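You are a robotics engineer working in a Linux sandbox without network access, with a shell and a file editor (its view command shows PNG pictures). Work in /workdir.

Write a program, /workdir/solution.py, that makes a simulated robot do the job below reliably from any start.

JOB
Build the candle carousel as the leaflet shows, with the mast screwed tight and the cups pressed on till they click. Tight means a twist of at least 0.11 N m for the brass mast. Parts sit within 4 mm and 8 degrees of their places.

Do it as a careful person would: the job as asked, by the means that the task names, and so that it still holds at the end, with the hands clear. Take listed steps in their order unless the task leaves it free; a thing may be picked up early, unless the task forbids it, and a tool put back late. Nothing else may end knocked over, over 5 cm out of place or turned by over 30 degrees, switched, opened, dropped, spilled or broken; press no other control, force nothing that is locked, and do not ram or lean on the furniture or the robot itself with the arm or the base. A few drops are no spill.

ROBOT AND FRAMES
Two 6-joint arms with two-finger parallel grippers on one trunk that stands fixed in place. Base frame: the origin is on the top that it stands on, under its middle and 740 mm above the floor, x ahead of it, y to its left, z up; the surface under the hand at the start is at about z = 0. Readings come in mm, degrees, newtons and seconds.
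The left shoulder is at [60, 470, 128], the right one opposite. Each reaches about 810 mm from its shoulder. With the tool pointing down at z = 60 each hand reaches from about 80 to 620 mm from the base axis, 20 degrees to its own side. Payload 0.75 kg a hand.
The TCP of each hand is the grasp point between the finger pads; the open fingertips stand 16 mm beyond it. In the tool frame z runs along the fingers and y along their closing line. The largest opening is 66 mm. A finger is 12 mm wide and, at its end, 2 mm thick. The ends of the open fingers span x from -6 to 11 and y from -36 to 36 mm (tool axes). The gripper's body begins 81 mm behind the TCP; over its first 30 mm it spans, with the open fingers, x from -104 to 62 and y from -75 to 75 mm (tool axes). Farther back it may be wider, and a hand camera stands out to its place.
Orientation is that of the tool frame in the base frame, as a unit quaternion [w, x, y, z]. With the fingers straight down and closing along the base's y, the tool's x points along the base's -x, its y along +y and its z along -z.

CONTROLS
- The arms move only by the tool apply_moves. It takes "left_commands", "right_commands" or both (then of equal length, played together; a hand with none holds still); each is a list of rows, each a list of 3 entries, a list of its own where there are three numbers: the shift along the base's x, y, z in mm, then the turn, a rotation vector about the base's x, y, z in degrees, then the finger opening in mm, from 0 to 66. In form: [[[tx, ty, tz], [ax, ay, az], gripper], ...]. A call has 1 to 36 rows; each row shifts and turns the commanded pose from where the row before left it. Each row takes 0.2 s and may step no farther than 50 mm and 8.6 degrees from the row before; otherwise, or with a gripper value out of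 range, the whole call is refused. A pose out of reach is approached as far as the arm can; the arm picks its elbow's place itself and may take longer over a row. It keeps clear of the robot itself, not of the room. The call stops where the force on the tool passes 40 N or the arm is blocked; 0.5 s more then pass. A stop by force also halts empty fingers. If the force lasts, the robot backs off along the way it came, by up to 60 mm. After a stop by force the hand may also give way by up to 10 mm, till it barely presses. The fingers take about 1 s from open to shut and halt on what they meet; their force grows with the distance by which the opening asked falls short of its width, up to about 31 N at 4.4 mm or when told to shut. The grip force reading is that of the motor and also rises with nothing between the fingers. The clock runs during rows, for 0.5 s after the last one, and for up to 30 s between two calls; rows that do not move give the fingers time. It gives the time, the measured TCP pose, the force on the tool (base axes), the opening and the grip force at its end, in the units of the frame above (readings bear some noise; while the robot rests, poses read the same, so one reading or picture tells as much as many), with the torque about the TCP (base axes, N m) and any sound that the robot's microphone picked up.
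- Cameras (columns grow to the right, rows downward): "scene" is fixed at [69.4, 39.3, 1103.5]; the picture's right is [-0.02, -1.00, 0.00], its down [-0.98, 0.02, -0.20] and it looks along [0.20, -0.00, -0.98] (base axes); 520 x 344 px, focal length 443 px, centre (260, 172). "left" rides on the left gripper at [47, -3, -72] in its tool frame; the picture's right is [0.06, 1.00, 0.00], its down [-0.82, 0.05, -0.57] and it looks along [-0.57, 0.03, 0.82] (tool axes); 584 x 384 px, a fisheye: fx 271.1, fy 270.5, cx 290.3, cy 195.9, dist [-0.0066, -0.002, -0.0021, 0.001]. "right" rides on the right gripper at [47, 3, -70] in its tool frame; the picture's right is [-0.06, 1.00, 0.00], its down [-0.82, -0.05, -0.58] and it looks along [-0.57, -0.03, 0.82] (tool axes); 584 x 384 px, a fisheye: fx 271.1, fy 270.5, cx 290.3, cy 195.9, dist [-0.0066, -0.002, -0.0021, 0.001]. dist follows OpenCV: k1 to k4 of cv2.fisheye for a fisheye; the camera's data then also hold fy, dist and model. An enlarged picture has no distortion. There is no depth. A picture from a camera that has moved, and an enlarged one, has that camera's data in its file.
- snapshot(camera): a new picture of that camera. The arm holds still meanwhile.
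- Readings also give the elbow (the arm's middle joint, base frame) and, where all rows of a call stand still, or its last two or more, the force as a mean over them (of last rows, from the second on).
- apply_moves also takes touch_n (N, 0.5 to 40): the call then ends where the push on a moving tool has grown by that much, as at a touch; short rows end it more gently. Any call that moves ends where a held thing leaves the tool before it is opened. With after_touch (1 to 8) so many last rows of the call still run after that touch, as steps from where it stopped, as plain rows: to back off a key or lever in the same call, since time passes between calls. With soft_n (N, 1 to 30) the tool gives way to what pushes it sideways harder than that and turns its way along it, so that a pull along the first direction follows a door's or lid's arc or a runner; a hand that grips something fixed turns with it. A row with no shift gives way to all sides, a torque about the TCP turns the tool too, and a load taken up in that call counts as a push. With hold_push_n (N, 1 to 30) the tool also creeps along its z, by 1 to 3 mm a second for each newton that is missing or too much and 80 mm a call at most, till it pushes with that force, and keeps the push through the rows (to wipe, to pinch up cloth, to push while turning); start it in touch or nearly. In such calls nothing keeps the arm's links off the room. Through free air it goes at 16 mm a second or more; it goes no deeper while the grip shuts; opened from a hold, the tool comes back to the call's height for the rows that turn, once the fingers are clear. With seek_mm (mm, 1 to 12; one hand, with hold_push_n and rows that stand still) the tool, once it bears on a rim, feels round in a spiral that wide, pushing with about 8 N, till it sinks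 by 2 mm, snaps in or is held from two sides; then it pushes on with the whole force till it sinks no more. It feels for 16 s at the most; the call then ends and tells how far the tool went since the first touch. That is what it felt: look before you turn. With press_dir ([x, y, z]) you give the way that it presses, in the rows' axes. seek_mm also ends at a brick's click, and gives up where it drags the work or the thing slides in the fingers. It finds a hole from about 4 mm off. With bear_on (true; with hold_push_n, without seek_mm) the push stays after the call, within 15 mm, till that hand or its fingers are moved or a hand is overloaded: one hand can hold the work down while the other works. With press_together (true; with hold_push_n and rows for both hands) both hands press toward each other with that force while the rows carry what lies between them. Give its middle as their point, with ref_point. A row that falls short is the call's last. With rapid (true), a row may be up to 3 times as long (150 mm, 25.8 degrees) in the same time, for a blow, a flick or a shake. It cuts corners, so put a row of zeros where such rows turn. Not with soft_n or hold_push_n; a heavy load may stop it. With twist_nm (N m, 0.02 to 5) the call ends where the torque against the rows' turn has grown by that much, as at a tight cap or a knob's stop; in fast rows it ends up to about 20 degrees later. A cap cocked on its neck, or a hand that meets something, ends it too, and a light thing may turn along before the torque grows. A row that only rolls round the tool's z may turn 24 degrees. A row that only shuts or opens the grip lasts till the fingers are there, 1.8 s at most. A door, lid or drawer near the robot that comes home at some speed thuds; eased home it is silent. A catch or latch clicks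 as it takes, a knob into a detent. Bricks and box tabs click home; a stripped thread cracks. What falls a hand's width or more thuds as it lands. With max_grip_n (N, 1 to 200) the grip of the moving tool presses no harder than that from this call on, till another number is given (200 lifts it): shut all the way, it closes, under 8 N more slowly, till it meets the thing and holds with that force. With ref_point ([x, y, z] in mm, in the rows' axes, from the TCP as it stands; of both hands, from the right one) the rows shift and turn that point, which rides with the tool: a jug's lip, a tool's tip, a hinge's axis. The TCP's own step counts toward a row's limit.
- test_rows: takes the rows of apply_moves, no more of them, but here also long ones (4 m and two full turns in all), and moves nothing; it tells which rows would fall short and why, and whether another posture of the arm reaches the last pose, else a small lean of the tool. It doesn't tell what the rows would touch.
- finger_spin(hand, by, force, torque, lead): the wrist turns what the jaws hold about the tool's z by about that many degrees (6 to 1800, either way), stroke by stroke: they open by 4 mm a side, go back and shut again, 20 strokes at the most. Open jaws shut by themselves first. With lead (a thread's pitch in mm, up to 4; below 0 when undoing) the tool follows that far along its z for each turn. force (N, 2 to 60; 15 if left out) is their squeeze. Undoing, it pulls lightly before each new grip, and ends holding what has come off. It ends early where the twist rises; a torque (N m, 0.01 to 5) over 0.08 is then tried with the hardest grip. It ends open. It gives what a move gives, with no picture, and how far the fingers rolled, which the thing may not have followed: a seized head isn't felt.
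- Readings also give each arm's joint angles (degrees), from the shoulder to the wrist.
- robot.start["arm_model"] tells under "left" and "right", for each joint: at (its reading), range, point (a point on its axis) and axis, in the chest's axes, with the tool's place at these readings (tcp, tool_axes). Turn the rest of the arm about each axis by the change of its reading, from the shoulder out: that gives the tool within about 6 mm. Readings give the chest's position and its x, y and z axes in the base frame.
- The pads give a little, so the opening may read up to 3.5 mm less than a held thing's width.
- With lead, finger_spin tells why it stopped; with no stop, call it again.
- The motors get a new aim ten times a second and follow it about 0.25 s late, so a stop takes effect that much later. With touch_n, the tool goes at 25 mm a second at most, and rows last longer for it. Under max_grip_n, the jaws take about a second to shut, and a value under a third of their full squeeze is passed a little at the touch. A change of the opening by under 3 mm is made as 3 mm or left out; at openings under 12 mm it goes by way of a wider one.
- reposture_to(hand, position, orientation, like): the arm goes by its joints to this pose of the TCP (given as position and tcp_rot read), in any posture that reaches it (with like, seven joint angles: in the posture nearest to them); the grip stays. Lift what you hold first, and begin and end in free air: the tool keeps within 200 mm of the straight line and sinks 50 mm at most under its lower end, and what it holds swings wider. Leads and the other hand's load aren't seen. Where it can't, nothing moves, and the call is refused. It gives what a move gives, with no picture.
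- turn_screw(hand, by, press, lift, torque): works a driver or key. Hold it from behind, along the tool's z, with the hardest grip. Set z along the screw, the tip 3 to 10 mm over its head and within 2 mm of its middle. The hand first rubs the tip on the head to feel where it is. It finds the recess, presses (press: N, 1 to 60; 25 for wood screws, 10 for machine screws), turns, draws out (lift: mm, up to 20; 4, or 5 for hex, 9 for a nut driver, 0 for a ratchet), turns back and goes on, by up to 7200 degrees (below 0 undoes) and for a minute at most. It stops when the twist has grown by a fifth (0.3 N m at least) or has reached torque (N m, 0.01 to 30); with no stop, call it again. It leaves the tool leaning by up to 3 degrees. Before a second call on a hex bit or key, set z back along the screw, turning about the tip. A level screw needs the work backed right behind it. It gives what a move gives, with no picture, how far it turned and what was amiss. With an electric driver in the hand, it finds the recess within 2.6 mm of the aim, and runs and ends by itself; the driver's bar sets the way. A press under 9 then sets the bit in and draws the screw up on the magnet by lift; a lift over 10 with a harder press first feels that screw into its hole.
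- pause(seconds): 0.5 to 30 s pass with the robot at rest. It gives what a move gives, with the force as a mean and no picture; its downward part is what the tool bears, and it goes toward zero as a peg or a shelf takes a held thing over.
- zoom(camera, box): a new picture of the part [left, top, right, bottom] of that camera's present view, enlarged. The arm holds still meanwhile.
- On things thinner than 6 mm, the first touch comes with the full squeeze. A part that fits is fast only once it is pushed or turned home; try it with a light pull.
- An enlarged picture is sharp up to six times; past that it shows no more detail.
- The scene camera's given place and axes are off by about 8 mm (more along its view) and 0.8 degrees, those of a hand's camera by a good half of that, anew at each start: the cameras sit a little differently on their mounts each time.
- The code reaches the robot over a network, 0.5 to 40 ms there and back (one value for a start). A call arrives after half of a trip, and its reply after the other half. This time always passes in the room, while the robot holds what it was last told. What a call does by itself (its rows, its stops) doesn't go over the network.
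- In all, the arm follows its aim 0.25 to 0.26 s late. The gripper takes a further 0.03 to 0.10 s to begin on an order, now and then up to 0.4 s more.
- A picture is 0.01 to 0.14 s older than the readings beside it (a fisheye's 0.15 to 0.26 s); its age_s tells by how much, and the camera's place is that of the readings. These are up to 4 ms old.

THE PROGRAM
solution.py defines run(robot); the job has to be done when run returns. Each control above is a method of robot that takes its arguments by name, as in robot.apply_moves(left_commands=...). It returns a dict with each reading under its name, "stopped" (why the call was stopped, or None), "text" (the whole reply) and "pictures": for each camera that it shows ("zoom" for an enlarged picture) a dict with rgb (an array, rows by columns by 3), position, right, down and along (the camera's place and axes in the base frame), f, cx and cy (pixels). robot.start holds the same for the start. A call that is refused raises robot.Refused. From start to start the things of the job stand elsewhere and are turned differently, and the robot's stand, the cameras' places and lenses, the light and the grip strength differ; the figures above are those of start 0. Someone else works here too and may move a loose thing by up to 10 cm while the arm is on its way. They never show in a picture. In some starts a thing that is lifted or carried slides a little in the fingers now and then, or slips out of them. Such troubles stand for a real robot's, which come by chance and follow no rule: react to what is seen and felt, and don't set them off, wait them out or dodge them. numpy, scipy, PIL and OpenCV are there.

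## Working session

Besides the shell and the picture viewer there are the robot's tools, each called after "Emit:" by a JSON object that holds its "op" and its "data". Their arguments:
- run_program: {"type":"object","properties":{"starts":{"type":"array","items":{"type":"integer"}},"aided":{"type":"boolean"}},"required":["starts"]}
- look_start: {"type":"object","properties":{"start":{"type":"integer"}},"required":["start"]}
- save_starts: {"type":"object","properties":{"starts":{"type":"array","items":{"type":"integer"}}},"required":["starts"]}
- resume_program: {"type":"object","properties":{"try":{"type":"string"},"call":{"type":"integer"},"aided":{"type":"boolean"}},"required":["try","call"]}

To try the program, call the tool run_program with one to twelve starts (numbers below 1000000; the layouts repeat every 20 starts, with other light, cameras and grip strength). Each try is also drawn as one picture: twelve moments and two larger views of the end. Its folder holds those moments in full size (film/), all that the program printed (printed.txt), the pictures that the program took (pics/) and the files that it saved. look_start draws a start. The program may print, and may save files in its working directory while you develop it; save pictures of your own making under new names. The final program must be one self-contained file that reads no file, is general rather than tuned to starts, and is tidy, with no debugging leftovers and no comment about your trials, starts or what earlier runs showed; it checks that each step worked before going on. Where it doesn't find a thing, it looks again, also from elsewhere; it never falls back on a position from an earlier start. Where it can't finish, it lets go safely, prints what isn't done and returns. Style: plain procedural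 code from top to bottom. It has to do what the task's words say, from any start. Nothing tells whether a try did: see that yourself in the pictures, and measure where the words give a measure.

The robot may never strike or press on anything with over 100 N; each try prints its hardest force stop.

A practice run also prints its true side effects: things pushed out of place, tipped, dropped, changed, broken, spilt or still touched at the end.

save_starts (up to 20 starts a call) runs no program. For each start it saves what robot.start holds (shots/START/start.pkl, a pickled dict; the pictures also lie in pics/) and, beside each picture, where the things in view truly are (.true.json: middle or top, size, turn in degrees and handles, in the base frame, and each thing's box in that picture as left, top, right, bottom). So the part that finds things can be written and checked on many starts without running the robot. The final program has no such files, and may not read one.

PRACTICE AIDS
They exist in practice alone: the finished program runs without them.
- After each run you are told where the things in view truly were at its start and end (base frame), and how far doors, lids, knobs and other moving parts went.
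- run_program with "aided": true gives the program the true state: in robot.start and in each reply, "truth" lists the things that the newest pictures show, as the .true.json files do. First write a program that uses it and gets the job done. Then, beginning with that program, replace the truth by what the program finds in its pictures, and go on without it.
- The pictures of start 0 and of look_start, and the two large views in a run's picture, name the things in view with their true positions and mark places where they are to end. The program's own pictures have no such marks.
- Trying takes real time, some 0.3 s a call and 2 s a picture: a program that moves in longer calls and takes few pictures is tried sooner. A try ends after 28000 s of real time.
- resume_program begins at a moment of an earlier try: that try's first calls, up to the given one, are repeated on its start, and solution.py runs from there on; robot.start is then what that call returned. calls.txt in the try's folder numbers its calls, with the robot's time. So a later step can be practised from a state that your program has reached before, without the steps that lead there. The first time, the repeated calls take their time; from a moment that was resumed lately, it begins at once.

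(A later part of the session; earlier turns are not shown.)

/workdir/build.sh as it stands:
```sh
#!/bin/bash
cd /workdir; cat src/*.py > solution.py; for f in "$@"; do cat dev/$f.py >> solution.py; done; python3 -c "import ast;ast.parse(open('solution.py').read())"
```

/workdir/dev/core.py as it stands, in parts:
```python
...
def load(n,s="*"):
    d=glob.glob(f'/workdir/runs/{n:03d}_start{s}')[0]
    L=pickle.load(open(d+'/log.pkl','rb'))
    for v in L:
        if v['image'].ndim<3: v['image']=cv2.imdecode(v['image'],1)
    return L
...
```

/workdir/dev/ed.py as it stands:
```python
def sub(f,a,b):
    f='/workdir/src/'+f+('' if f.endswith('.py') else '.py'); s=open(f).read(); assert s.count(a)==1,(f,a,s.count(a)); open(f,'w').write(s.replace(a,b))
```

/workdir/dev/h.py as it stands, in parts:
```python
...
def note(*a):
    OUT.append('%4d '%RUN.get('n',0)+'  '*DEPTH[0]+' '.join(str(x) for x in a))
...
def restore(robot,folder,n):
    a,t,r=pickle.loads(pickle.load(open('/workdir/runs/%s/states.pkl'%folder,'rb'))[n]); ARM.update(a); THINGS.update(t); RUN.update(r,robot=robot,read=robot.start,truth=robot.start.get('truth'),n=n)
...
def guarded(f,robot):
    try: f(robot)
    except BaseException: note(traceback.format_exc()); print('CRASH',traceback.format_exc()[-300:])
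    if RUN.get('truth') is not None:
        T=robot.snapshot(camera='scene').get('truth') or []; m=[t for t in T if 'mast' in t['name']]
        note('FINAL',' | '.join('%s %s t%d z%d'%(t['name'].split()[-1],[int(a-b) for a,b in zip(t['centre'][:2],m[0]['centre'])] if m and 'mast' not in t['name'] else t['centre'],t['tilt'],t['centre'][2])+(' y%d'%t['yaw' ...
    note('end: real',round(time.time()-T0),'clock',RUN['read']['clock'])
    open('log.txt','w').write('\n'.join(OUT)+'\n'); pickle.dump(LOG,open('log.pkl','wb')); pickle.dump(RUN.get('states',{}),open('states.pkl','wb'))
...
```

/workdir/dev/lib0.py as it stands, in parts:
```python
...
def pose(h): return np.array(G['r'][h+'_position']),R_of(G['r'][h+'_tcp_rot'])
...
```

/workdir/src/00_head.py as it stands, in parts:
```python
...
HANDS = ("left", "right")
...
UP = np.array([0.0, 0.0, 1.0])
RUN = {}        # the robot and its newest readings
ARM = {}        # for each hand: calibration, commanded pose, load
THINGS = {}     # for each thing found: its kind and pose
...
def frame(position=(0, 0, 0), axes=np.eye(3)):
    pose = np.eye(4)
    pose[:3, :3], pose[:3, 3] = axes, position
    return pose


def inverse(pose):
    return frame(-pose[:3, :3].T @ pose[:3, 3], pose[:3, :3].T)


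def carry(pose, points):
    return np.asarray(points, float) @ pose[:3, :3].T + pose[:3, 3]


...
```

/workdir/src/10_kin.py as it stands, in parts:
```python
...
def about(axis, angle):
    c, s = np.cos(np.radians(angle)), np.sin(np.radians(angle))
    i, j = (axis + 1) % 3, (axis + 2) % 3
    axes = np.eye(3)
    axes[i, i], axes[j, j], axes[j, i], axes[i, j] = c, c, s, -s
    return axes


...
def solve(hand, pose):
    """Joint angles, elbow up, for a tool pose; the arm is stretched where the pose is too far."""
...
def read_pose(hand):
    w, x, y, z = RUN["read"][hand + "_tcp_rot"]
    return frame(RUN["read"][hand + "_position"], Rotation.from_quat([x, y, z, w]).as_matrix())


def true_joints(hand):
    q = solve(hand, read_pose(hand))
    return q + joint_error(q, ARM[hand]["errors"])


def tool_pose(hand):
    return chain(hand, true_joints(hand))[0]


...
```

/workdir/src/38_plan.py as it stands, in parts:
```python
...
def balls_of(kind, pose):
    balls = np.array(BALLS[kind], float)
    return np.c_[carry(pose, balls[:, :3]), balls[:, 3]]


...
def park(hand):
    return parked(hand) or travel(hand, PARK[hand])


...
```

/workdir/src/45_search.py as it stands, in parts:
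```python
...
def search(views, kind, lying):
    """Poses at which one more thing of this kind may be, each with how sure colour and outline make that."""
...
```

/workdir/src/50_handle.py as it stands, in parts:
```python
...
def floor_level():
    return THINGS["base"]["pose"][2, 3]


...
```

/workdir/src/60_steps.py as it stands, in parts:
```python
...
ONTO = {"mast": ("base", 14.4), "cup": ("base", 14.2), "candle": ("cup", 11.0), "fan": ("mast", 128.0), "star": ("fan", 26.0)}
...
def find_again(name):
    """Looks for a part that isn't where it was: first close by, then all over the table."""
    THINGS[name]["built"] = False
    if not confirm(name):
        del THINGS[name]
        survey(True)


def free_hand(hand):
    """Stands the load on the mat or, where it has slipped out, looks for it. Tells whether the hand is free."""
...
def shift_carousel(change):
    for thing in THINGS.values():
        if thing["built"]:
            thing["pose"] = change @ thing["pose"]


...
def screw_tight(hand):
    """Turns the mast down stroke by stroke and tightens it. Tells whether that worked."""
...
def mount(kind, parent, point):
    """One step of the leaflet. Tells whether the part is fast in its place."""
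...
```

```bash
cd /workdir && python3 - <<'E'
import glob,re,numpy as np
rows=[]
for d in sorted(glob.glob('runs/03[3-8]_start*')+glob.glob('runs/04[2-4]_start*')):
    try: L=open(d+'/log.txt').read()
    except: continue
    m=re.search(r'> screw_tight(.*?)< screw_tight',L,re.S)
    if not m: continue
    ls=m[1].split('\n'); prev=None; F=None; seen=None
    for i,l in enumerate(ls):
        s=re.search(r'sight #\d+ mast (\S+) d\[(.*?)\] tilt \S+ at \[(.*?)\]',l)
        if s:
            at=np.array(s[3].split(),float); dz=float(s[2].split()[2])
            if seen is not None and F is not None: rows.append((d[5:],F,fz,fr,np.hypot(*(at-seen)[:2]),dz,n-n0,tilt))
            seen=at; n0=int(l.split()[0]); F=None
        p=re.search(r'push F(\d+) at \[.*?\] tilt \[(.*?)\] \[(.*?)\]',l)
        if p and int(p[1])>0:
            F=int(p[1]); f=np.array(p[3].split(','),float); fz=f[2]; fr=f[:2]@[0.6,-0.8]; n=int(l.split()[0]); tilt=np.array(p[2].split(),float)
for F in (7,10):
    r=[x for x in rows if x[1]==F]; dr=np.array([x[4] for x in r])
    print(F,len(r),'drift pct',np.percentile(dr,[50,75,90,97,100]).round(1),'dz',np.percentile([x[5] for x in r],[0,10,50,90,100]).round(1),'fz',np.percentile([x[2] for x in r],[0,10,50,90,100]).round(1))
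for x in sorted(rows,key=lambda x:-x[4])[:16]: print(x[0],'F',x[1],'fz',x[2],'fr %.1f drift %.1f'%(x[3],x[4]),'dz',x[5],'calls',x[6],x[7])
a=np.array([(x[2],x[4]) for x in rows])
for lo,hi in ((-9,1),(1,3),(3,6),(6,9),(9,30)):
    k=(a[:,0]>=lo)&(a[:,0]<hi); print(lo,hi,k.sum(),a[k,1].mean().round(2),(a[k,1]>2.5).mean().round(2))
E
grep -h "FINAL" runs/037_start18/log.txt | cut -c1-400
```

```text
7 64 drift pct [ 0.5  0.9  1.5  2.7 10.4] dz [-3.  -2.  -0.6  1.2  1.9] fz [-0.9  0.3  5.3  9.2 12.5]
10 200 drift pct [0.6 1.  1.5 3.4 8.2] dz [-2.7 -0.4  0.6  2.5 11.2] fz [-0.8  0.7  6.  10.9 13.3]
042_start50 F 7 fz 1.1 fr 3.2 drift 10.4 dz 0.2 calls 8 [ 0.1 -0.4]
036_start10 F 10 fz 6.2 fr 1.0 drift 8.2 dz 1.5 calls 8 [ 0.3 -0.3]
033_start30 F 10 fz 0.2 fr -2.4 drift 5.0 dz -0.4 calls 4 [ 0.2 -0.5]
035_start8 F 10 fz 7.3 fr 2.9 drift 4.9 dz 0.7 calls 8 [ 0.6 -0.1]
036_start10 F 10 fz 10.6 fr 12.3 drift 4.8 dz 0.5 calls 8 [ 0.3 -0.4]
042_start50 F 7 fz -0.4 fr -3.7 drift 4.7 dz 1.2 calls 8 [0.6 0.4]
033_start34 F 10 fz 6.9 fr 6.9 drift 4.6 dz 0.6 calls 8 [ 0.5 -0.3]
037_start5 F 10 fz 8.9 fr 7.6 drift 4.2 dz -0.3 calls 8 [ 0.  -0.2]
037_start18 F 10 fz 5.5 fr -0.9 drift 3.3 dz 2.9 calls 8 [-0.2 -0.2]
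034_start7 F 10 fz 5.6 fr 5.8 drift 3.3 dz -1.4 calls 8 [ 0.  -0.5]
035_start2 F 10 fz 7.5 fr 9.2 drift 3.2 dz -0.7 calls 8 [ 0.1 -0.1]
042_start56 F 7 fz 2.0 fr -3.5 drift 2.5 dz -1.6 calls 8 [ 0.3 -0.2]
037_start2 F 10 fz 2.2 fr -4.8 drift 2.5 dz -0.1 calls 8 [-0.1 -0.4]
034_start0 F 10 fz 11.2 fr -3.5 drift 2.4 dz 1.7 calls 8 [-0.1  0.1]
038_start40 F 10 fz 1.4 fr 0.6 drift 2.2 dz -0.4 calls 7 [0.1 0. ]
038_start45 F 10 fz 0.0 fr -7.3 drift 2.1 dz -0.5 calls 8 [-0.1 -0.1]
-9 1 35 0.88 0.06
1 3 35 1.15 0.03
3 6 71 0.73 0.03
6 9 58 1.05 0.09
9 30 65 0.71 0.02
 968 FINAL candle [34, 32] t0 z72 | candle [-44, 14] t0 z72 | candle [11, -46] t0 z72 | wheel [0, 0] t0 z171 | star [0, -1] t0 z207 y133 | mast [356.0, 59.0, 98.0] t0 z98 | cup [35, 32] t0 z38 | cup [11, -46] t0 z38 | cup [-45, 13] t0 z38 | base [0, 0] t0 z21 y-167 | bar [-46, -744] t0 z9
```

```bash
cd /workdir/dev && python3 - <<'E'
from ed import sub
sub('45_search','''    body = balls_of(kind, pose)
    in_base =''','''    body = balls_of(kind, pose)
    if kind == "fan":  # its blades may reach over or round a neighbour
        body = body[np.linalg.norm(body[:, :3] - pose[:3, 3], axis=1) < 40]
    in_base =''')
E
cat >> h.py <<'E'
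_regrip=regrip_mast
def regrip_mast(hand):
    _regrip(hand); t=tool_pose(hand); m=THINGS['mast']
    note('  regrip tooltilt %s ecc %s hang %s slack %s q %s'%(np.degrees(t[:2,2]),carry(m['in hand'],96*UP),ARM[hand]['hanging'],ARM[hand]['slack'],true_joints(hand)))
E
cd .. && grep -n "> mount\|> pick" runs/044_start108/log.txt | tail -8; python3 -c "
import pickle; print(sorted(pickle.load(open('runs/044_start108/states.pkl','rb'))))"
```

```text
310: 416     > pick (left candle 2 50 -45)
338: 456 > mount (candle cup 2 [ 0.  0. 11.])
340: 456     > pick (right candle 3 20 60)
366: 493 > mount (fan mast [  0.   0. 128.])
368: 493     > pick (left fan 20 120)
394: 530 > mount (star fan [ 0.  0. 26.])
396: 530     > pick (left star 20 -90)
427: 574     > pick (left star 20 -90)
[131, 146, 158, 231, 236, 250, 280, 283, 299, 326, 329, 343, 371, 374, 391, 413, 416, 431, 453, 456, 470, 490, 493, 509, 527, 530, 543, 571, 587, 621]
```

```bash
cd /workdir && cat > dev/e12.py <<'E'

def _go_on(robot):
    restore(robot,'044_start108',493); RUN['shoved']=np.zeros(2)
    for h in HANDS:
        ARM[h].update(command=solve(h,read_pose(h)),slack=np.zeros(6),anchored=False,grip=66.0)
    shift_carousel(frame([355,60,0],about(2,2.5))@inverse(frame([353,59,0])))
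    THINGS['fan']['pose']=frame([206,240,floor_level()])
    find_again('fan')
    for kind in ('fan','star'):
        onto,height=ONTO[kind]
        print(kind,mount(kind,onto,height*UP))
    for h in HANDS: free_hand(h); park(h)
def run(robot):
    RUN['truth']=robot.start.get('truth'); guarded(_go_on,robot)
E
./build.sh h e12; grep -n "sight.*base" runs/044_start108/log.txt | tail -2
```

```text
251: 351       sight #94 base 0.71 d[ 0.5 -0.3  0.3] tilt 0.0 at [355.2  52.9  11.6]  [353, 59, 21] y-92 t0 z9
275: 373       sight #96 base 0.75 d[-0.7  0.  -0.5] tilt 0.0 at [354.5  53.   11.1]  [353, 59, 21] y-92 t0 z9
```

Emit:
{"op": "resume_program", "data": {"try": "043_start108", "call": 512, "aided": true}}

```text
start 108: the program ran to its end; ended at 869 s after 147 calls; force stops 0; side effects: none; picture: runs/045_start108/film.png
truly, at the start (base frame, mm): chime candle middle [425.0, -90.0, 53.0], turned -90.0 degrees; chime candle middle [425.0, -140.0, 53.0], turned -90.0 degrees; chime candle middle [425.0, -190.0, 53.0], turned -90.0 degrees; brass fan wheel middle [173.0, 312.0, 23.0], turned 78.0 degrees; red star middle [265.0, 300.0, 43.0], turned -90.0 degrees; brass mast middle [295.0, 195.0, 84.0], turned -90.0 degrees; brass candle cup middle [360.0, -131.0, 24.0], turned 127.0 degrees; brass candle cup middle [176.0, 18.0, 20.0], turned 94.0 degrees; brass candle cup middle [318.0, -249.0, 24.0], turned -116.0 degrees; red iron base middle [355.0, 60.0, 21.0], turned -90.0 degrees; green work board middle [445.0, 60.0, 18.0], turned -90.0 degrees; leaflet middle [599.0, 60.0, 142.0], turned -90.0 degrees
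truly, at the end (base frame, mm): chime candle middle [332.0, 101.0, 72.0], turned -77.0 degrees; chime candle middle [401.0, 60.0, 72.0], turned 175.0 degrees; chime candle middle [331.0, 20.0, 72.0], turned -91.0 degrees; brass fan wheel middle [355.0, 60.0, 171.0], turned 48.0 degrees; red star middle [354.0, 62.0, 207.0], turned -88.0 degrees; brass mast middle [355.0, 60.0, 98.0], turned -81.0 degrees; brass candle cup middle [402.0, 60.0, 38.0], turned 37.0 degrees; brass candle cup middle [331.0, 101.0, 38.0], turned -173.0 degrees; brass candle cup middle [331.0, 20.0, 38.0], turned -126.0 degrees; red iron base middle [355.0, 60.0, 21.0], turned -90.0 degrees
truly, parts that move: red mailer left inner wall turns from 90 (shut) to 0 (open) degrees: 0 at the start, 0 to 0 on the way, 0 at the end; red mailer left wall top turns from 90 (shut) to 0 (open) degrees: 0 at the start, 0 to 0 on the way, 0 at the end; red mailer left back ear turns from 90 (shut) to 0 (open) degrees: 0 at the start, 0 to 0 on the way, 0 at the end; red mailer left outer wall turns from 90 (shut) to 0 (open) degrees: -0 at the start, -0 to -0 on the way, -0 at the end
fan True
star True
```

```bash
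cd /workdir && cut -c1-175 runs/045_start108/log.txt | grep -v "above\|hover\|push" | sed -n '1,22p;/> mount (star/,$p' | awk 'NR<60 || /sits|FINAL|inspect|< /' | tail -75
```

```text
 493 > find_again (fan)
 493   > confirm (fan)
 493     > inspect (fan 22 (20 20 8 12 12 30) 2)
 498         sight #0 fan 0.75 d[-3.3  3.8 -0.5] tilt 2.7 at [202.7 243.8  10.5]  [202, 248, 29] y109 t2 z6
 498     < inspect ([202.7 243.8  10.5   0.9  -2.5  18.5] 0.75)
 498     > inspect (fan 8 (8 8 4 5 5 5) 2)
 502         sight #1 fan 0.79 d[ 0.3  0.6 -0.4] tilt 1.8 at [203.1 244.3  10.1]  [202, 248, 29] y109 t2 z6
 502     < inspect ([203.1 244.3  10.1   0.6  -1.7  18.6] 0.79)
 502   < confirm True
 502 < find_again None
 502 > mount (fan mast [  0.   0. 128.])
 502   > fetch (fan [354.4  54.9 153.4   0.    0.    1.3] mast)
 502     > pick (left fan 20 30)
 505         sight #2 fan 0.79 d[0.3 0.6 0.3] tilt 1.7 at [203.3 244.9  10.5]  [202, 248, 29] y109 t2 z6
 510         sight #3 fan 0.80 d[0.3 0.2 0.4] tilt 1.8 at [203.7 245.   10.8]  [202, 248, 29] y109 t2 z6
 513         sight_load #4 0.76 d[-0.8  0.4  0.4] turn 1.1 tilt 1.8 open 17.0  [203, 248, 29] y109 t2 z6
 515         sight_load #5 0.77 d[ 0.1  0.  -0.1] turn 0.1 tilt 1.8 open 17.0  [202, 249, 74] y109 t2 z51
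 515     < pick True
 515   < fetch (left -45)
 515   > insert (left mast [  0.   0. 128.] -45)
 518       sight_load #6 0.79 d[-0.1 -0.1 -0.1] turn 0.0 tilt 1.0 open 17.0  [353, 62, 216] y47 t1 z195
 519       sight #7 mast 0.88 d[ 0.1  0.6 -0.1] tilt 0.2 at [354.6  55.5  25.4]  [355, 60, 98] y-81 t0 z23
 540 > mount (star fan [ 0.  0. 26.])
 540   > fetch (star [355.3  55.6 178.4   0.    0.    1.3] fan)
 540     > pick (left star 20 -90)
 543         sight #13 star 0.83 d[ 0.9 -1.9 -0.4] tilt 0.4 at [265.9 293.2  13.5]  [265, 300, 43] y-90 t0 z13
 548         sight #14 star 0.71 d[0.5 0.5 1.1] tilt 0.5 at [266.4 293.7  14.6]  [265, 300, 43] y-90 t0 z13
 551         sight_load #15 0.73 d[-0.5  0.3 -0.1] turn 1.4 tilt 2.0 open 8.8  [264, 300, 43] y-90 t1 z13
 553         sight_load #16 0.73 d[ 0.1 -0.8  0.5] turn 1.7 tilt 1.6 open 8.8  [264, 300, 89] y-90 t1 z59
 553     < pick True
 553   < fetch (left 0)
 553   > insert (left fan [ 0.  0. 26.] 0)
 556       sight_load #17 0.72 d[-0.1  0.6  0.3] turn 0.8 tilt 1.7 open 8.8  [355, 61, 241] y-88 t1 z211
 557       sight #18 fan 0.78 d[-0.2 -0.8  0.9] tilt 0.6 at [355.   54.9 153.3]  [355, 61, 171] y48 t0 z151
 560       sight_load #19 0.70 d[-0.1  0.2 -0.1] turn 0.3 tilt 0.3 open 8.8  [354, 60, 232] y-88 t1 z201
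 561       sight #20 fan 0.77 d[-0.  -0.3 -0.2] tilt 0.6 at [355.   54.5 153.2]  [355, 61, 171] y48 t0 z151
 569       sight_load #21 0.72 d[-0.1 -0.4 -0.4] turn 0.5 tilt 0.7 open 8.8  [357, 61, 219] y-88 t1 z188
 569   < insert [354.7  54.5 179.2   0.    0.    1.3]
 572     sight #22 fan 0.82 d[-0.8 -0.4  0.2] tilt 2.3 at [354.2  54.1 153.3]  [355, 61, 171] y48 t3 z148
 575     sight #23 fan 0.82 d[ 0.4 -0.2  0. ] tilt 1.6 at [354.6  53.9 153.4]  [355, 61, 171] y48 t2 z148
 578     sight #24 fan 0.82 d[ 0.2  0.1 -0. ] tilt 1.4 at [354.8  54.  153.3]  [355, 61, 171] y48 t2 z149
 578   > let_go (left)
 580   < let_go None
 580   > sits (left star fan [ 0.  0. 26.] 0)
 582       sight #25 fan 0.76 d[-1.1 -0.2  0.2] tilt 3.6 at [353.7  53.8 153.6]  [355, 61, 171] y48 t4 z146
 583       sight #26 star 0.70 d[-0.7 -0.8 -1.7] tilt 9.2 at [354.3  54.  177.8]  [360, 63, 207] y-87 t10 z175
 583   < sits False
 583   > free_hand (left)
 583   < free_hand True
 583   > fetch (star [355.   54.8 179.5   0.    0.    1.3] fan)
 583     > pick (left star 30 -90)
 586         sight #27 star 0.80 d[-0.2 -0.2  1.1] tilt 9.3 at [354.   53.8 179. ]  [360, 63, 207] y-87 t10 z175
 592         sight #28 star 0.72 d[0.3 0.5 1.1] tilt 9.4 at [354.3  54.3 180. ]  [360, 63, 207] y-87 t10 z175
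 596         sight #29 star 0.71 d[-0.2 -0.3 -0.7] tilt 9.3 at [354.1  54.  179.3]  [360, 63, 207] y-87 t10 z175
 599         sight_load #30 0.71 d[-0.4 -0.6 -1.5] turn 1.2 tilt 8.9 open 8.8  [360, 63, 208] y-87 t10 z176
 601         sight_load #31 0.65 d[ 0.1 -0.3  0.4] turn 1.5 tilt 9.3 open 8.8  [364, 63, 251] y-87 t10 z220
 601     < pick True
 601   < fetch (left 0)
 601   > insert (left fan [ 0.  0. 26.] 0)
 612   < insert [354.9  54.6 179.3   0.    0.    1.3]
 635   < let_go None
 635   > sits (left star fan [ 0.  0. 26.] 0)
 638   < sits True
 638 < mount True
 638 < free_hand True
 639 < free_hand True
 639 FINAL candle [-23, 41] t0 z72 | candle [46, 0] t0 z72 | candle [-24, -40] t0 z72 | wheel [0, 0] t0 z171 | star [-1, 2] t5 z207 y-88 | mast [355.0, 60.0, 98.0] t0 z98 | cu
```

```bash
cd /workdir && cut -c1-150 runs/045_start108/log.txt | awk '$1>=612' | grep -v above; for r in 038 042 044; do grep -h -B3 "< sits True" runs/${r}_start*/log.txt | grep "sight #[0-9]* star" | awk '{for(i=1;i<=NF;i++) if($i=="tilt") printf "%s ",$(i+1)}'; echo; done; grep -h FINAL runs/038*/log.txt runs/044*/log.txt | grep -o "star [^|]*" | tr '\n' ';'
```

```text
 612       sight_load #36 0.71 d[ 0.1  0.7 -0.9] turn 3.1 tilt 3.1 open 8.8  [356, 60, 215] y-88 t2 z184
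 612   < insert [354.9  54.6 179.3   0.    0.    1.3]
 615     sight #37 fan 0.80 d[ 0.1 -0.9  0.2] tilt 4.2 at [355.3  53.8 153.5]  [355, 61, 171] y48 t4 z145
 618     sight #38 fan 0.79 d[-0.8  1.1  0. ] tilt 0.8 at [354.5  55.  153.5]  [355, 61, 171] y48 t0 z151
 621     sight #39 fan 0.78 d[ 0.1 -0.   0.3] tilt 0.7 at [354.5  55.  153.9]  [355, 61, 171] y48 t0 z151
 624     sight #40 fan 0.78 d[-0.   0.2  0. ] tilt 1.8 at [354.5  55.2 153.9]  [355, 61, 171] y48 t1 z149
 627     sight #41 fan 0.78 d[-0.4 -0.2 -0.3] tilt 1.1 at [354.1  55.  153.6]  [355, 61, 171] y48 t1 z150
 630     sight #42 fan 0.79 d[-0.1 -0.   0.4] tilt 2.5 at [354.   55.  153.9]  [355, 60, 171] y48 t3 z148
 633     sight #43 fan 0.78 d[ 0.3 -0.2 -0.2] tilt 1.5 at [354.3  54.7 153.7]  [355, 60, 171] y48 t1 z150
 633   > let_go (left)
 635   < let_go None
 635   > sits (left star fan [ 0.  0. 26.] 0)
 637       sight #44 fan 0.77 d[ 0.2 -0.3 -0.1] tilt 0.7 at [354.5  54.4 153.6]  [355, 60, 171] y48 t0 z151
 638       sight #45 star 0.81 d[-0.  -0.7 -1.7] tilt 4.3 at [354.2  53.7 177.9]  [354, 62, 207] y-88 t5 z175
 638   < sits True
 638 < mount True
 638 > free_hand (left)
 638 < free_hand True
 639 > free_hand (right)
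 639 < free_hand True
 639 FINAL candle [-23, 41] t0 z72 | candle [46, 0] t0 z72 | candle [-24, -40] t0 z72 | wheel [0, 0] t0 z171 | star [-1, 2] t5 z207 y-88 | mast [355.0
 639 end: real 705 clock 869.4
0.6 1.1 0.2 0.7 0.9 0.3 0.6 0.4 0.3 0.1 
0.9 1.3 0.6 0.7 0.6 0.2 0.6 0.3 0.0 0.2 
0.8 0.2 0.9 
star [0, 1] t1 z207 y-90 ;star [0, -1] t0 z207 y-90 ;star [0, 0] t0 z207 y-90 ;star [-1, 1] t0 z207 y-92 ;star [0, 0] t0 z207 y-91 ;star [0, 0] t0 z207 y-91 ;star [0, 1] t0 z207 y-90 ;star [0, 1] t0 z207 y-92 ;star [0, 0] t0 z207 y-91 ;star [0, 0] t0 z207 y91 ;star [0, -1] t0 z207 y-90 ;star [0, 1] t0 z207 y-89 ;star [0, 0] t0 z207 y-91 ;
```

```bash
cd /workdir && ./build.sh h
```

```text
(no output)
```

Emit:
{"op": "run_program", "data": {"starts": [110,111,112,113,114,115,116,117,118,119,122,128], "aided": false}}

```text
start 110: the program ran to its end; ended at 733 s after 605 calls; force stops 0; side effects: none; picture: runs/046_start110/film.png
truly, at the start (base frame, mm): chime candle middle [425.0, -90.0, 53.0], turned -90.0 degrees; chime candle middle [425.0, -140.0, 53.0], turned -90.0 degrees; chime candle middle [425.0, -190.0, 53.0], turned -90.0 degrees; brass fan wheel middle [460.0, 363.0, 29.0], turned 94.0 degrees; red star middle [265.0, 300.0, 43.0], turned -90.0 degrees; brass mast middle [295.0, 195.0, 84.0], turned -90.0 degrees; brass candle cup middle [220.0, 30.0, 24.0], turned 176.0 degrees; brass candle cup middle [466.0, -29.0, 24.0], turned 172.0 degrees; brass candle cup middle [203.0, -271.0, 24.0], turned -127.0 degrees; red iron base middle [355.0, 60.0, 21.0], turned -90.0 degrees; green work board middle [445.0, 60.0, 18.0], turned -90.0 degrees; leaflet middle [599.0, 60.0, 142.0], turned -90.0 degrees
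truly, at the end (base frame, mm): chime candle middle [331.0, 101.0, 72.0], turned -78.0 degrees; chime candle middle [401.0, 59.0, 72.0], turned 177.0 degrees; chime candle middle [330.0, 19.0, 72.0], turned -90.0 degrees; brass fan wheel middle [354.0, 60.0, 171.0], turned 89.0 degrees; red star middle [354.0, 60.0, 207.0], turned -91.0 degrees; brass mast middle [354.0, 60.0, 98.0], turned -83.0 degrees; brass candle cup middle [401.0, 60.0, 38.0], turned 85.0 degrees; brass candle cup middle [331.0, 101.0, 38.0], turned 170.0 degrees; brass candle cup middle [330.0, 20.0, 38.0], turned -169.0 degrees; red iron base middle [354.0, 60.0, 21.0], turned -91.0 degrees; soap bar middle [310.0, -685.0, 9.0], turned -2.0 degrees
truly, parts that move: red mailer left inner wall turns from 90 (shut) to 0 (open) degrees: 0 at the start, 0 to 0 on the way, 0 at the end; red mailer left outer wall turns from 90 (shut) to 0 (open) degrees: -0 at the start, -0 to -0 on the way, -0 at the end
The carousel is built.

start 111: the program ran to its end; ended at 723 s after 559 calls; force stops 1, the hardest at 40 N; side effects: none; picture: runs/046_start111/film.png
truly, at the start (base frame, mm): chime candle middle [425.0, -140.0, 53.0], turned -90.0 degrees; chime candle middle [425.0, -190.0, 53.0], turned -90.0 degrees; chime candle middle [425.0, -240.0, 53.0], turned -90.0 degrees; brass fan wheel middle [180.0, 143.0, 29.0], turned -173.0 degrees; red star middle [265.0, 250.0, 43.0], turned -90.0 degrees; brass mast middle [295.0, 145.0, 84.0], turned -90.0 degrees; brass candle cup middle [303.0, -340.0, 24.0], turned 24.0 degrees; brass candle cup middle [226.0, -341.0, 24.0], turned 161.0 degrees; brass candle cup middle [170.0, 12.0, 19.0], turned -92.0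 degrees; red iron base middle [355.0, 10.0, 21.0], turned -90.0 degrees; green work board middle [445.0, 10.0, 18.0], turned -90.0 degrees; leaflet middle [599.0, 10.0, 142.0], turned -90.0 degrees
truly, at the end (base frame, mm): chime candle middle [332.0, 51.0, 72.0], turned -77.0 degrees; chime candle middle [332.0, -30.0, 72.0], turned -90.0 degrees; chime candle middle [402.0, 11.0, 72.0], turned -91.0 degrees; brass fan wheel middle [355.0, 10.0, 171.0], turned -180.0 degrees; red star middle [354.0, 11.0, 207.0], turned -90.0 degrees; brass mast middle [355.0, 10.0, 98.0], turned -82.0 degrees; brass candle cup middle [402.0, 10.0, 38.0], turned 16.0 degrees; brass candle cup middle [331.0, -30.0, 38.0], turned 127.0 degrees; brass candle cup middle [331.0, 51.0, 38.0], turned 15.0 degrees
truly, parts that move: red mailer left inner wall turns from 90 (shut) to 0 (open) degrees: 0 at the start, 0 to 0 on the way, 0 at the end; red mailer left wall top turns from 90 (shut) to 0 (open) degrees: 0 at the start, 0 to 0 on the way, 0 at the end
The carousel is built.

start 112: the program ran to its end; ended at 1105 s after 998 calls; force stops 0; side effects: none; picture: runs/046_start112/film.png
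truly, at the start (base frame, mm): chime candle middle [375.0, -140.0, 53.0], turned -90.0 degrees; chime candle middle [375.0, -190.0, 53.0], turned -90.0 degrees; chime candle middle [375.0, -240.0, 53.0], turned -90.0 degrees; brass fan wheel middle [355.0, 245.0, 29.0], turned -90.0 degrees; red star middle [215.0, 250.0, 43.0], turned -90.0 degrees; brass mast middle [245.0, 145.0, 84.0], turned -90.0 degrees; brass candle cup middle [300.0, -194.0, 24.0], turned 49.0 degrees; brass candle cup middle [160.0, -222.0, 24.0], turned -33.0 degrees; brass candle cup middle [185.0, -45.0, 24.0], turned 60.0 degrees; red iron base middle [305.0, 10.0, 21.0], turned -90.0 degrees; green work board middle [395.0, 10.0, 18.0], turned -90.0 degrees; leaflet middle [549.0, 10.0, 142.0], turned -90.0 degrees
truly, at the end (base frame, mm): chime candle middle [280.0, 52.0, 72.0], turned -62.0 degrees; chime candle middle [276.0, -30.0, 72.0], turned -93.0 degrees; chime candle middle [349.0, 8.0, 72.0], turned -74.0 degrees; brass fan wheel middle [302.0, 10.0, 171.0], turned -95.0 degrees; red star middle [301.0, 8.0, 207.0], turned 88.0 degrees; brass mast middle [302.0, 10.0, 98.0], turned -86.0 degrees; brass candle cup middle [277.0, -30.0, 38.0], turned 65.0 degrees; brass candle cup middle [349.0, 8.0, 38.0], turned -41.0 degrees; brass candle cup middle [280.0, 52.0, 38.0], turned 72.0 degrees
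truly, parts that move: red mailer left inner wall turns from 90 (shut) to 0 (open) degrees: 0 at the start, 0 to 0 on the way, 0 at the end
The carousel is built.

start 113: the program ran to its end; ended at 696 s after 540 calls; force stops 0; side effects: none; picture: runs/046_start113/film.png
truly, at the start (base frame, mm): chime candle middle [375.0, -140.0, 53.0], turned -90.0 degrees; chime candle middle [375.0, -190.0, 53.0], turned -90.0 degrees; chime candle middle [375.0, -240.0, 53.0], turned -90.0 degrees; brass fan wheel middle [305.0, 324.0, 29.0], turned 2.0 degrees; red star middle [215.0, 250.0, 43.0], turned -90.0 degrees; brass mast middle [245.0, 145.0, 84.0], turned -90.0 degrees; brass candle cup middle [148.0, -274.0, 24.0], turned 144.0 degrees; brass candle cup middle [213.0, -333.0, 24.0], turned 84.0 degrees; brass candle cup middle [209.0, -200.0, 24.0], turned -117.0 degrees; red iron base middle [305.0, 10.0, 21.0], turned -90.0 degrees; green work board middle [395.0, 10.0, 18.0], turned -90.0 degrees; leaflet middle [549.0, 10.0, 142.0], turned -90.0 degrees
truly, at the end (base frame, mm): chime candle middle [282.0, 50.0, 72.0], turned -78.0 degrees; chime candle middle [282.0, -31.0, 72.0], turned -93.0 degrees; chime candle middle [352.0, 10.0, 72.0], turned -74.0 degrees; brass fan wheel middle [306.0, 10.0, 171.0], turned 0.0 degrees; red star middle [306.0, 10.0, 207.0], turned 89.0 degrees; brass mast middle [305.0, 10.0, 98.0], turned -84.0 degrees; brass candle cup middle [281.0, -31.0, 38.0], turned 60.0 degrees; brass candle cup middle [352.0, 10.0, 38.0], turned 83.0 degrees; brass candle cup middle [282.0, 51.0, 38.0], turned -120.0 degrees
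truly, parts that move: red mailer left inner wall turns from 90 (shut) to 0 (open) degrees: 0 at the start, 0 to 0 on the way, 0 at the end
The carousel is built.

start 114: the program ran to its end; ended at 750 s after 567 calls; force stops 0; side effects: none; picture: runs/046_start114/film.png
truly, at the start (base frame, mm): chime candle middle [425.0, -90.0, 53.0], turned -90.0 degrees; chime candle middle [425.0, -140.0, 53.0], turned -90.0 degrees; chime candle middle [425.0, -190.0, 53.0], turned -90.0 degrees; brass fan wheel middle [458.0, 361.0, 29.0], turned -165.0 degrees; red star middle [265.0, 300.0, 43.0], turned -90.0 degrees; brass mast middle [295.0, 195.0, 84.0], turned -90.0 degrees; brass candle cup middle [323.0, -288.0, 24.0], turned -144.0 degrees; brass candle cup middle [382.0, -99.0, 24.0], turned -106.0 degrees; brass candle cup middle [170.0, -78.0, 19.0], turned -42.0 degrees; red iron base middle [355.0, 60.0, 21.0], turned -90.0 degrees; green work board middle [445.0, 60.0, 18.0], turned -90.0 degrees; leaflet middle [599.0, 60.0, 142.0], turned -90.0 degrees
truly, at the end (base frame, mm): chime candle middle [327.0, 103.0, 72.0], turned -100.0 degrees; chime candle middle [312.0, 23.0, 72.0], turned -104.0 degrees; chime candle middle [388.0, 50.0, 72.0], turned -58.0 degrees; brass fan wheel middle [342.0, 59.0, 171.0], turned 169.0 degrees; red star middle [342.0, 59.0, 207.0], turned -101.0 degrees; brass mast middle [342.0, 58.0, 98.0], turned -93.0 degrees; brass candle cup middle [311.0, 23.0, 38.0], turned 176.0 degrees; brass candle cup middle [327.0, 103.0, 38.0], turned -105.0 degrees; brass candle cup middle [388.0, 50.0, 38.0], turned -25.0 degrees; red iron base middle [342.0, 58.0, 21.0], turned -101.0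 degrees; soap bar middle [310.0, -685.0, 9.0], turned -2.0 degrees
truly, parts that move: red mailer left inner wall turns from 90 (shut) to 0 (open) degrees: 0 at the start, 0 to 0 on the way, 0 at the end; red mailer left back ear turns from 90 (shut) to 0 (open) degrees: 0 at the start, 0 to 0 on the way, 0 at the end
The carousel is built.

start 115: the program ran to its end; ended at 972 s after 870 calls; force stops 0; side effects: none; picture: runs/046_start115/film.png
truly, at the start (base frame, mm): chime candle middle [375.0, -140.0, 53.0], turned -90.0 degrees; chime candle middle [375.0, -190.0, 53.0], turned -90.0 degrees; chime candle middle [375.0, -240.0, 53.0], turned -90.0 degrees; brass fan wheel middle [314.0, 299.0, 29.0], turned 18.0 degrees; red star middle [215.0, 250.0, 43.0], turned -90.0 degrees; brass mast middle [245.0, 145.0, 84.0], turned -90.0 degrees; brass candle cup middle [362.0, 153.0, 24.0], turned -134.0 degrees; brass candle cup middle [307.0, -218.0, 24.0], turned -31.0 degrees; brass candle cup middle [118.0, -141.0, 15.0], turned -11.0 degrees; red iron base middle [305.0, 10.0, 21.0], turned -90.0 degrees; green work board middle [395.0, 10.0, 18.0], turned -90.0 degrees; leaflet middle [549.0, 10.0, 142.0], turned -90.0 degrees
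truly, at the end (base frame, mm): chime candle middle [282.0, 51.0, 72.0], turned -66.0 degrees; chime candle middle [281.0, -31.0, 72.0], turned -91.0 degrees; chime candle middle [352.0, 10.0, 72.0], turned -74.0 degrees; brass fan wheel middle [305.0, 11.0, 171.0], turned -3.0 degrees; red star middle [305.0, 11.0, 207.0], turned 89.0 degrees; brass mast middle [305.0, 10.0, 98.0], turned -96.0 degrees; brass candle cup middle [352.0, 10.0, 38.0], turned -135.0 degrees; brass candle cup middle [281.0, -30.0, 38.0], turned 28.0 degrees; brass candle cup middle [282.0, 51.0, 38.0], turned -11.0 degrees
truly, parts that move: red mailer left inner wall turns from 90 (shut) to 0 (open) degrees: 0 at the start, 0 to 0 on the way, 0 at the end
The carousel is built.

start 116: the program ran to its end; ended at 777 s after 592 calls; force stops 0; side effects: none; picture: runs/046_start116/film.png
truly, at the start (base frame, mm): chime candle middle [375.0, -140.0, 53.0], turned -90.0 degrees; chime candle middle [375.0, -190.0, 53.0], turned -90.0 degrees; chime candle middle [375.0, -240.0, 53.0], turned -90.0 degrees; brass fan wheel middle [317.0, 344.0, 29.0], turned 4.0 degrees; red star middle [215.0, 250.0, 43.0], turned -90.0 degrees; brass mast middle [245.0, 145.0, 84.0], turned -90.0 degrees; brass candle cup middle [143.0, -241.0, 24.0], turned -170.0 degrees; brass candle cup middle [347.0, 127.0, 24.0], turned 36.0 degrees; brass candle cup middle [183.0, 1.0, 24.0], turned -140.0 degrees; red iron base middle [305.0, 10.0, 21.0], turned -90.0 degrees; green work board middle [395.0, 10.0, 18.0], turned -90.0 degrees; leaflet middle [549.0, 10.0, 142.0], turned -90.0 degrees
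truly, at the end (base frame, mm): chime candle middle [282.0, 52.0, 72.0], turned -59.0 degrees; chime candle middle [281.0, -29.0, 72.0], turned -92.0 degrees; chime candle middle [351.0, 10.0, 72.0], turned -72.0 degrees; brass fan wheel middle [304.0, 11.0, 171.0], turned 0.0 degrees; red star middle [304.0, 11.0, 207.0], turned 90.0 degrees; brass mast middle [304.0, 11.0, 98.0], turned -83.0 degrees; brass candle cup middle [351.0, 10.0, 38.0], turned 175.0 degrees; brass candle cup middle [281.0, 52.0, 38.0], turned 36.0 degrees; brass candle cup middle [280.0, -30.0, 38.0], turned -154.0 degrees
The carousel is built.

start 117: the program ran to its end; ended at 829 s after 620 calls; force stops 0; side effects: none; picture: runs/046_start117/film.png
truly, at the start (base frame, mm): chime candle middle [375.0, -140.0, 53.0], turned -90.0 degrees; chime candle middle [375.0, -190.0, 53.0], turned -90.0 degrees; chime candle middle [375.0, -240.0, 53.0], turned -90.0 degrees; brass fan wheel middle [363.0, 343.0, 29.0], turned 30.0 degrees; red star middle [215.0, 250.0, 43.0], turned -90.0 degrees; brass mast middle [245.0, 145.0, 84.0], turned -90.0 degrees; brass candle cup middle [356.0, 142.0, 24.0], turned 60.0 degrees; brass candle cup middle [300.0, -222.0, 24.0], turned -43.0 degrees; brass candle cup middle [274.0, -290.0, 24.0], turned -156.0 degrees; red iron base middle [305.0, 10.0, 21.0], turned -90.0 degrees; green work board middle [395.0, 10.0, 18.0], turned -90.0 degrees; leaflet middle [549.0, 10.0, 142.0], turned -90.0 degrees
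truly, at the end (base frame, mm): chime candle middle [281.0, 52.0, 72.0], turned -91.0 degrees; chime candle middle [279.0, -30.0, 72.0], turned -93.0 degrees; chime candle middle [350.0, 10.0, 72.0], turned -75.0 degrees; brass fan wheel middle [303.0, 11.0, 171.0], turned -1.0 degrees; red star middle [303.0, 11.0, 207.0], turned 89.0 degrees; brass mast middle [304.0, 11.0, 98.0], turned -84.0 degrees; brass candle cup middle [281.0, 52.0, 38.0], turned 50.0 degrees; brass candle cup middle [279.0, -29.0, 38.0], turned -6.0 degrees; brass candle cup middle [351.0, 10.0, 38.0], turned -156.0 degrees
The carousel is built.

start 118: the program ran to its end; ended at 711 s after 585 calls; force stops 0; side effects: none; picture: runs/046_start118/film.png
truly, at the start (base frame, mm): chime candle middle [425.0, -90.0, 53.0], turned -90.0 degrees; chime candle middle [425.0, -140.0, 53.0], turned -90.0 degrees; chime candle middle [425.0, -190.0, 53.0], turned -90.0 degrees; brass fan wheel middle [361.0, 345.0, 29.0], turned 8.0 degrees; red star middle [265.0, 300.0, 43.0], turned -90.0 degrees; brass mast middle [295.0, 195.0, 84.0], turned -90.0 degrees; brass candle cup middle [200.0, 227.0, 24.0], turned 67.0 degrees; brass candle cup middle [360.0, -85.0, 24.0], turned 155.0 degrees; brass candle cup middle [365.0, -211.0, 24.0], turned 150.0 degrees; red iron base middle [355.0, 60.0, 21.0], turned -90.0 degrees; green work board middle [445.0, 60.0, 18.0], turned -90.0 degrees; leaflet middle [599.0, 60.0, 142.0], turned -90.0 degrees
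truly, at the end (base frame, mm): chime candle middle [331.0, 102.0, 72.0], turned -77.0 degrees; chime candle middle [402.0, 60.0, 72.0], turned 177.0 degrees; chime candle middle [331.0, 19.0, 72.0], turned -90.0 degrees; brass fan wheel middle [354.0, 61.0, 171.0], turned -1.0 degrees; red star middle [354.0, 60.0, 207.0], turned -89.0 degrees; brass mast middle [354.0, 61.0, 98.0], turned -82.0 degrees; brass candle cup middle [331.0, 101.0, 38.0], turned -38.0 degrees; brass candle cup middle [401.0, 61.0, 38.0], turned 49.0 degrees; brass candle cup middle [331.0, 20.0, 38.0], turned -151.0 degrees; red iron base middle [354.0, 61.0, 21.0], turned -90.0 degrees; soap bar middle [310.0, -685.0, 9.0], turned -2.0 degrees
truly, parts that move: red mailer left inner wall turns from 90 (shut) to 0 (open) degrees: 0 at the start, 0 to 0 on the way, 0 at the end; red mailer left back ear turns from 90 (shut) to 0 (open) degrees: 0 at the start, 0 to 0 on the way, 0 at the end; red mailer left outer wall turns from 90 (shut) to 0 (open) degrees: -0 at the start, -0 to -0 on the way, -0 at the end
The carousel is built.

start 119: the program ran to its end; ended at 769 s after 601 calls; force stops 0; side effects: none; picture: runs/046_start119/film.png
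truly, at the start (base frame, mm): chime candle middle [425.0, -190.0, 53.0], turned -90.0 degrees; chime candle middle [425.0, -240.0, 53.0], turned -90.0 degrees; chime candle middle [425.0, -290.0, 53.0], turned -90.0 degrees; brass fan wheel middle [423.0, 265.0, 29.0], turned -18.0 degrees; red star middle [265.0, 200.0, 43.0], turned -90.0 degrees; brass mast middle [295.0, 95.0, 84.0], turned -90.0 degrees; brass candle cup middle [241.0, 93.0, 24.0], turned 153.0 degrees; brass candle cup middle [237.0, -222.0, 24.0], turned -29.0 degrees; brass candle cup middle [175.0, -68.0, 20.0], turned 20.0 degrees; red iron base middle [355.0, -40.0, 21.0], turned -90.0 degrees; green work board middle [445.0, -40.0, 18.0], turned -90.0 degrees; leaflet middle [599.0, -40.0, 142.0], turned -90.0 degrees
truly, at the end (base frame, mm): chime candle middle [334.0, -1.0, 72.0], turned -63.0 degrees; chime candle middle [331.0, -82.0, 72.0], turned -92.0 degrees; chime candle middle [404.0, -44.0, 72.0], turned -77.0 degrees; brass fan wheel middle [356.0, -43.0, 171.0], turned -92.0 degrees; red star middle [356.0, -43.0, 207.0], turned -93.0 degrees; brass mast middle [356.0, -43.0, 98.0], turned -82.0 degrees; brass candle cup middle [335.0, -1.0, 38.0], turned 139.0 degrees; brass candle cup middle [403.0, -45.0, 38.0], turned -33.0 degrees; brass candle cup middle [331.0, -82.0, 38.0], turned -76.0 degrees; red iron base middle [356.0, -43.0, 21.0], turned -92.0 degrees
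The carousel is built.

start 122: the program ran to its end; ended at 730 s after 581 calls; force stops 0; side effects: none; picture: runs/046_start122/film.png
truly, at the start (base frame, mm): chime candle middle [425.0, -90.0, 53.0], turned -90.0 degrees; chime candle middle [425.0, -140.0, 53.0], turned -90.0 degrees; chime candle middle [425.0, -190.0, 53.0], turned -90.0 degrees; brass fan wheel middle [430.0, 372.0, 29.0], turned 83.0 degrees; red star middle [265.0, 300.0, 43.0], turned -90.0 degrees; brass mast middle [295.0, 195.0, 84.0], turned -90.0 degrees; brass candle cup middle [383.0, 188.0, 24.0], turned 155.0 degrees; brass candle cup middle [195.0, 40.0, 24.0], turned -4.0 degrees; brass candle cup middle [234.0, -254.0, 24.0], turned 171.0 degrees; red iron base middle [355.0, 60.0, 21.0], turned -90.0 degrees; green work board middle [445.0, 60.0, 18.0], turned -90.0 degrees; leaflet middle [599.0, 60.0, 142.0], turned -90.0 degrees
truly, at the end (base frame, mm): chime candle middle [329.0, 101.0, 72.0], turned -129.0 degrees; chime candle middle [397.0, 55.0, 72.0], turned 171.0 degrees; chime candle middle [322.0, 20.0, 72.0], turned -93.0 degrees; brass fan wheel middle [349.0, 59.0, 171.0], turned 40.0 degrees; red star middle [349.0, 60.0, 207.0], turned -95.0 degrees; brass mast middle [350.0, 59.0, 98.0], turned -84.0 degrees; brass candle cup middle [330.0, 101.0, 38.0], turned 153.0 degrees; brass candle cup middle [396.0, 55.0, 38.0], turned -5.0 degrees; brass candle cup middle [323.0, 20.0, 38.0], turned -153.0 degrees; red iron base middle [350.0, 59.0, 21.0], turned -95.0 degrees; soap bar middle [310.0, -685.0, 9.0], turned -2.0 degrees
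truly, parts that move: red mailer left inner wall turns from 90 (shut) to 0 (open) degrees: 0 at the start, 0 to 0 on the way, 0 at the end; red mailer left wall top turns from 90 (shut) to 0 (open) degrees: 0 at the start, 0 to 0 on the way, 0 at the end; red mailer left outer wall turns from 90 (shut) to 0 (open) degrees: -0 at the start, -0 to -0 on the way, -0 at the end; red mailer left back ear turns from 90 (shut) to 0 (open) degrees: 0 at the start, 0 to 0 on the way, 0 at the end
The carousel is built.

start 128: the program ran to its end; ended at 723 s after 589 calls; force stops 0; side effects: none; picture: runs/046_start128/film.png
truly, at the start (base frame, mm): chime candle middle [425.0, -90.0, 53.0], turned -90.0 degrees; chime candle middle [425.0, -140.0, 53.0], turned -90.0 degrees; chime candle middle [425.0, -190.0, 53.0], turned -90.0 degrees; brass fan wheel middle [173.0, 312.0, 23.0], turned 78.0 degrees; red star middle [265.0, 300.0, 43.0], turned -90.0 degrees; brass mast middle [295.0, 195.0, 84.0], turned -90.0 degrees; brass candle cup middle [360.0, -131.0, 24.0], turned 126.0 degrees; brass candle cup middle [176.0, 18.0, 20.0], turned 94.0 degrees; brass candle cup middle [318.0, -249.0, 24.0], turned -116.0 degrees; red iron base middle [355.0, 60.0, 21.0], turned -90.0 degrees; green work board middle [445.0, 60.0, 18.0], turned -90.0 degrees; leaflet middle [599.0, 60.0, 142.0], turned -90.0 degrees
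truly, at the end (base frame, mm): chime candle middle [331.0, 100.0, 72.0], turned -124.0 degrees; chime candle middle [398.0, 56.0, 72.0], turned 174.0 degrees; chime candle middle [326.0, 20.0, 72.0], turned -92.0 degrees; brass fan wheel middle [352.0, 59.0, 171.0], turned 43.0 degrees; red star middle [352.0, 59.0, 207.0], turned -92.0 degrees; brass mast middle [352.0, 59.0, 98.0], turned -106.0 degrees; brass candle cup middle [399.0, 57.0, 38.0], turned 33.0 degrees; brass candle cup middle [330.0, 101.0, 38.0], turned -176.0 degrees; brass candle cup middle [326.0, 20.0, 38.0], turned -124.0 degrees; red iron base middle [352.0, 59.0, 21.0], turned -93.0 degrees; soap bar middle [310.0, -685.0, 9.0], turned -2.0 degrees
truly, parts that move: red mailer left inner wall turns from 90 (shut) to 0 (open) degrees: 0 at the start, 0 to 0 on the way, 0 at the end; red mailer left wall top turns from 90 (shut) to 0 (open) degrees: 0 at the start, 0 to 0 on the way, 0 at the end; red mailer left back ear turns from 90 (shut) to 0 (open) degrees: 0 at the start, 0 to 0 on the way, 0 at the end
The carousel is built.
```

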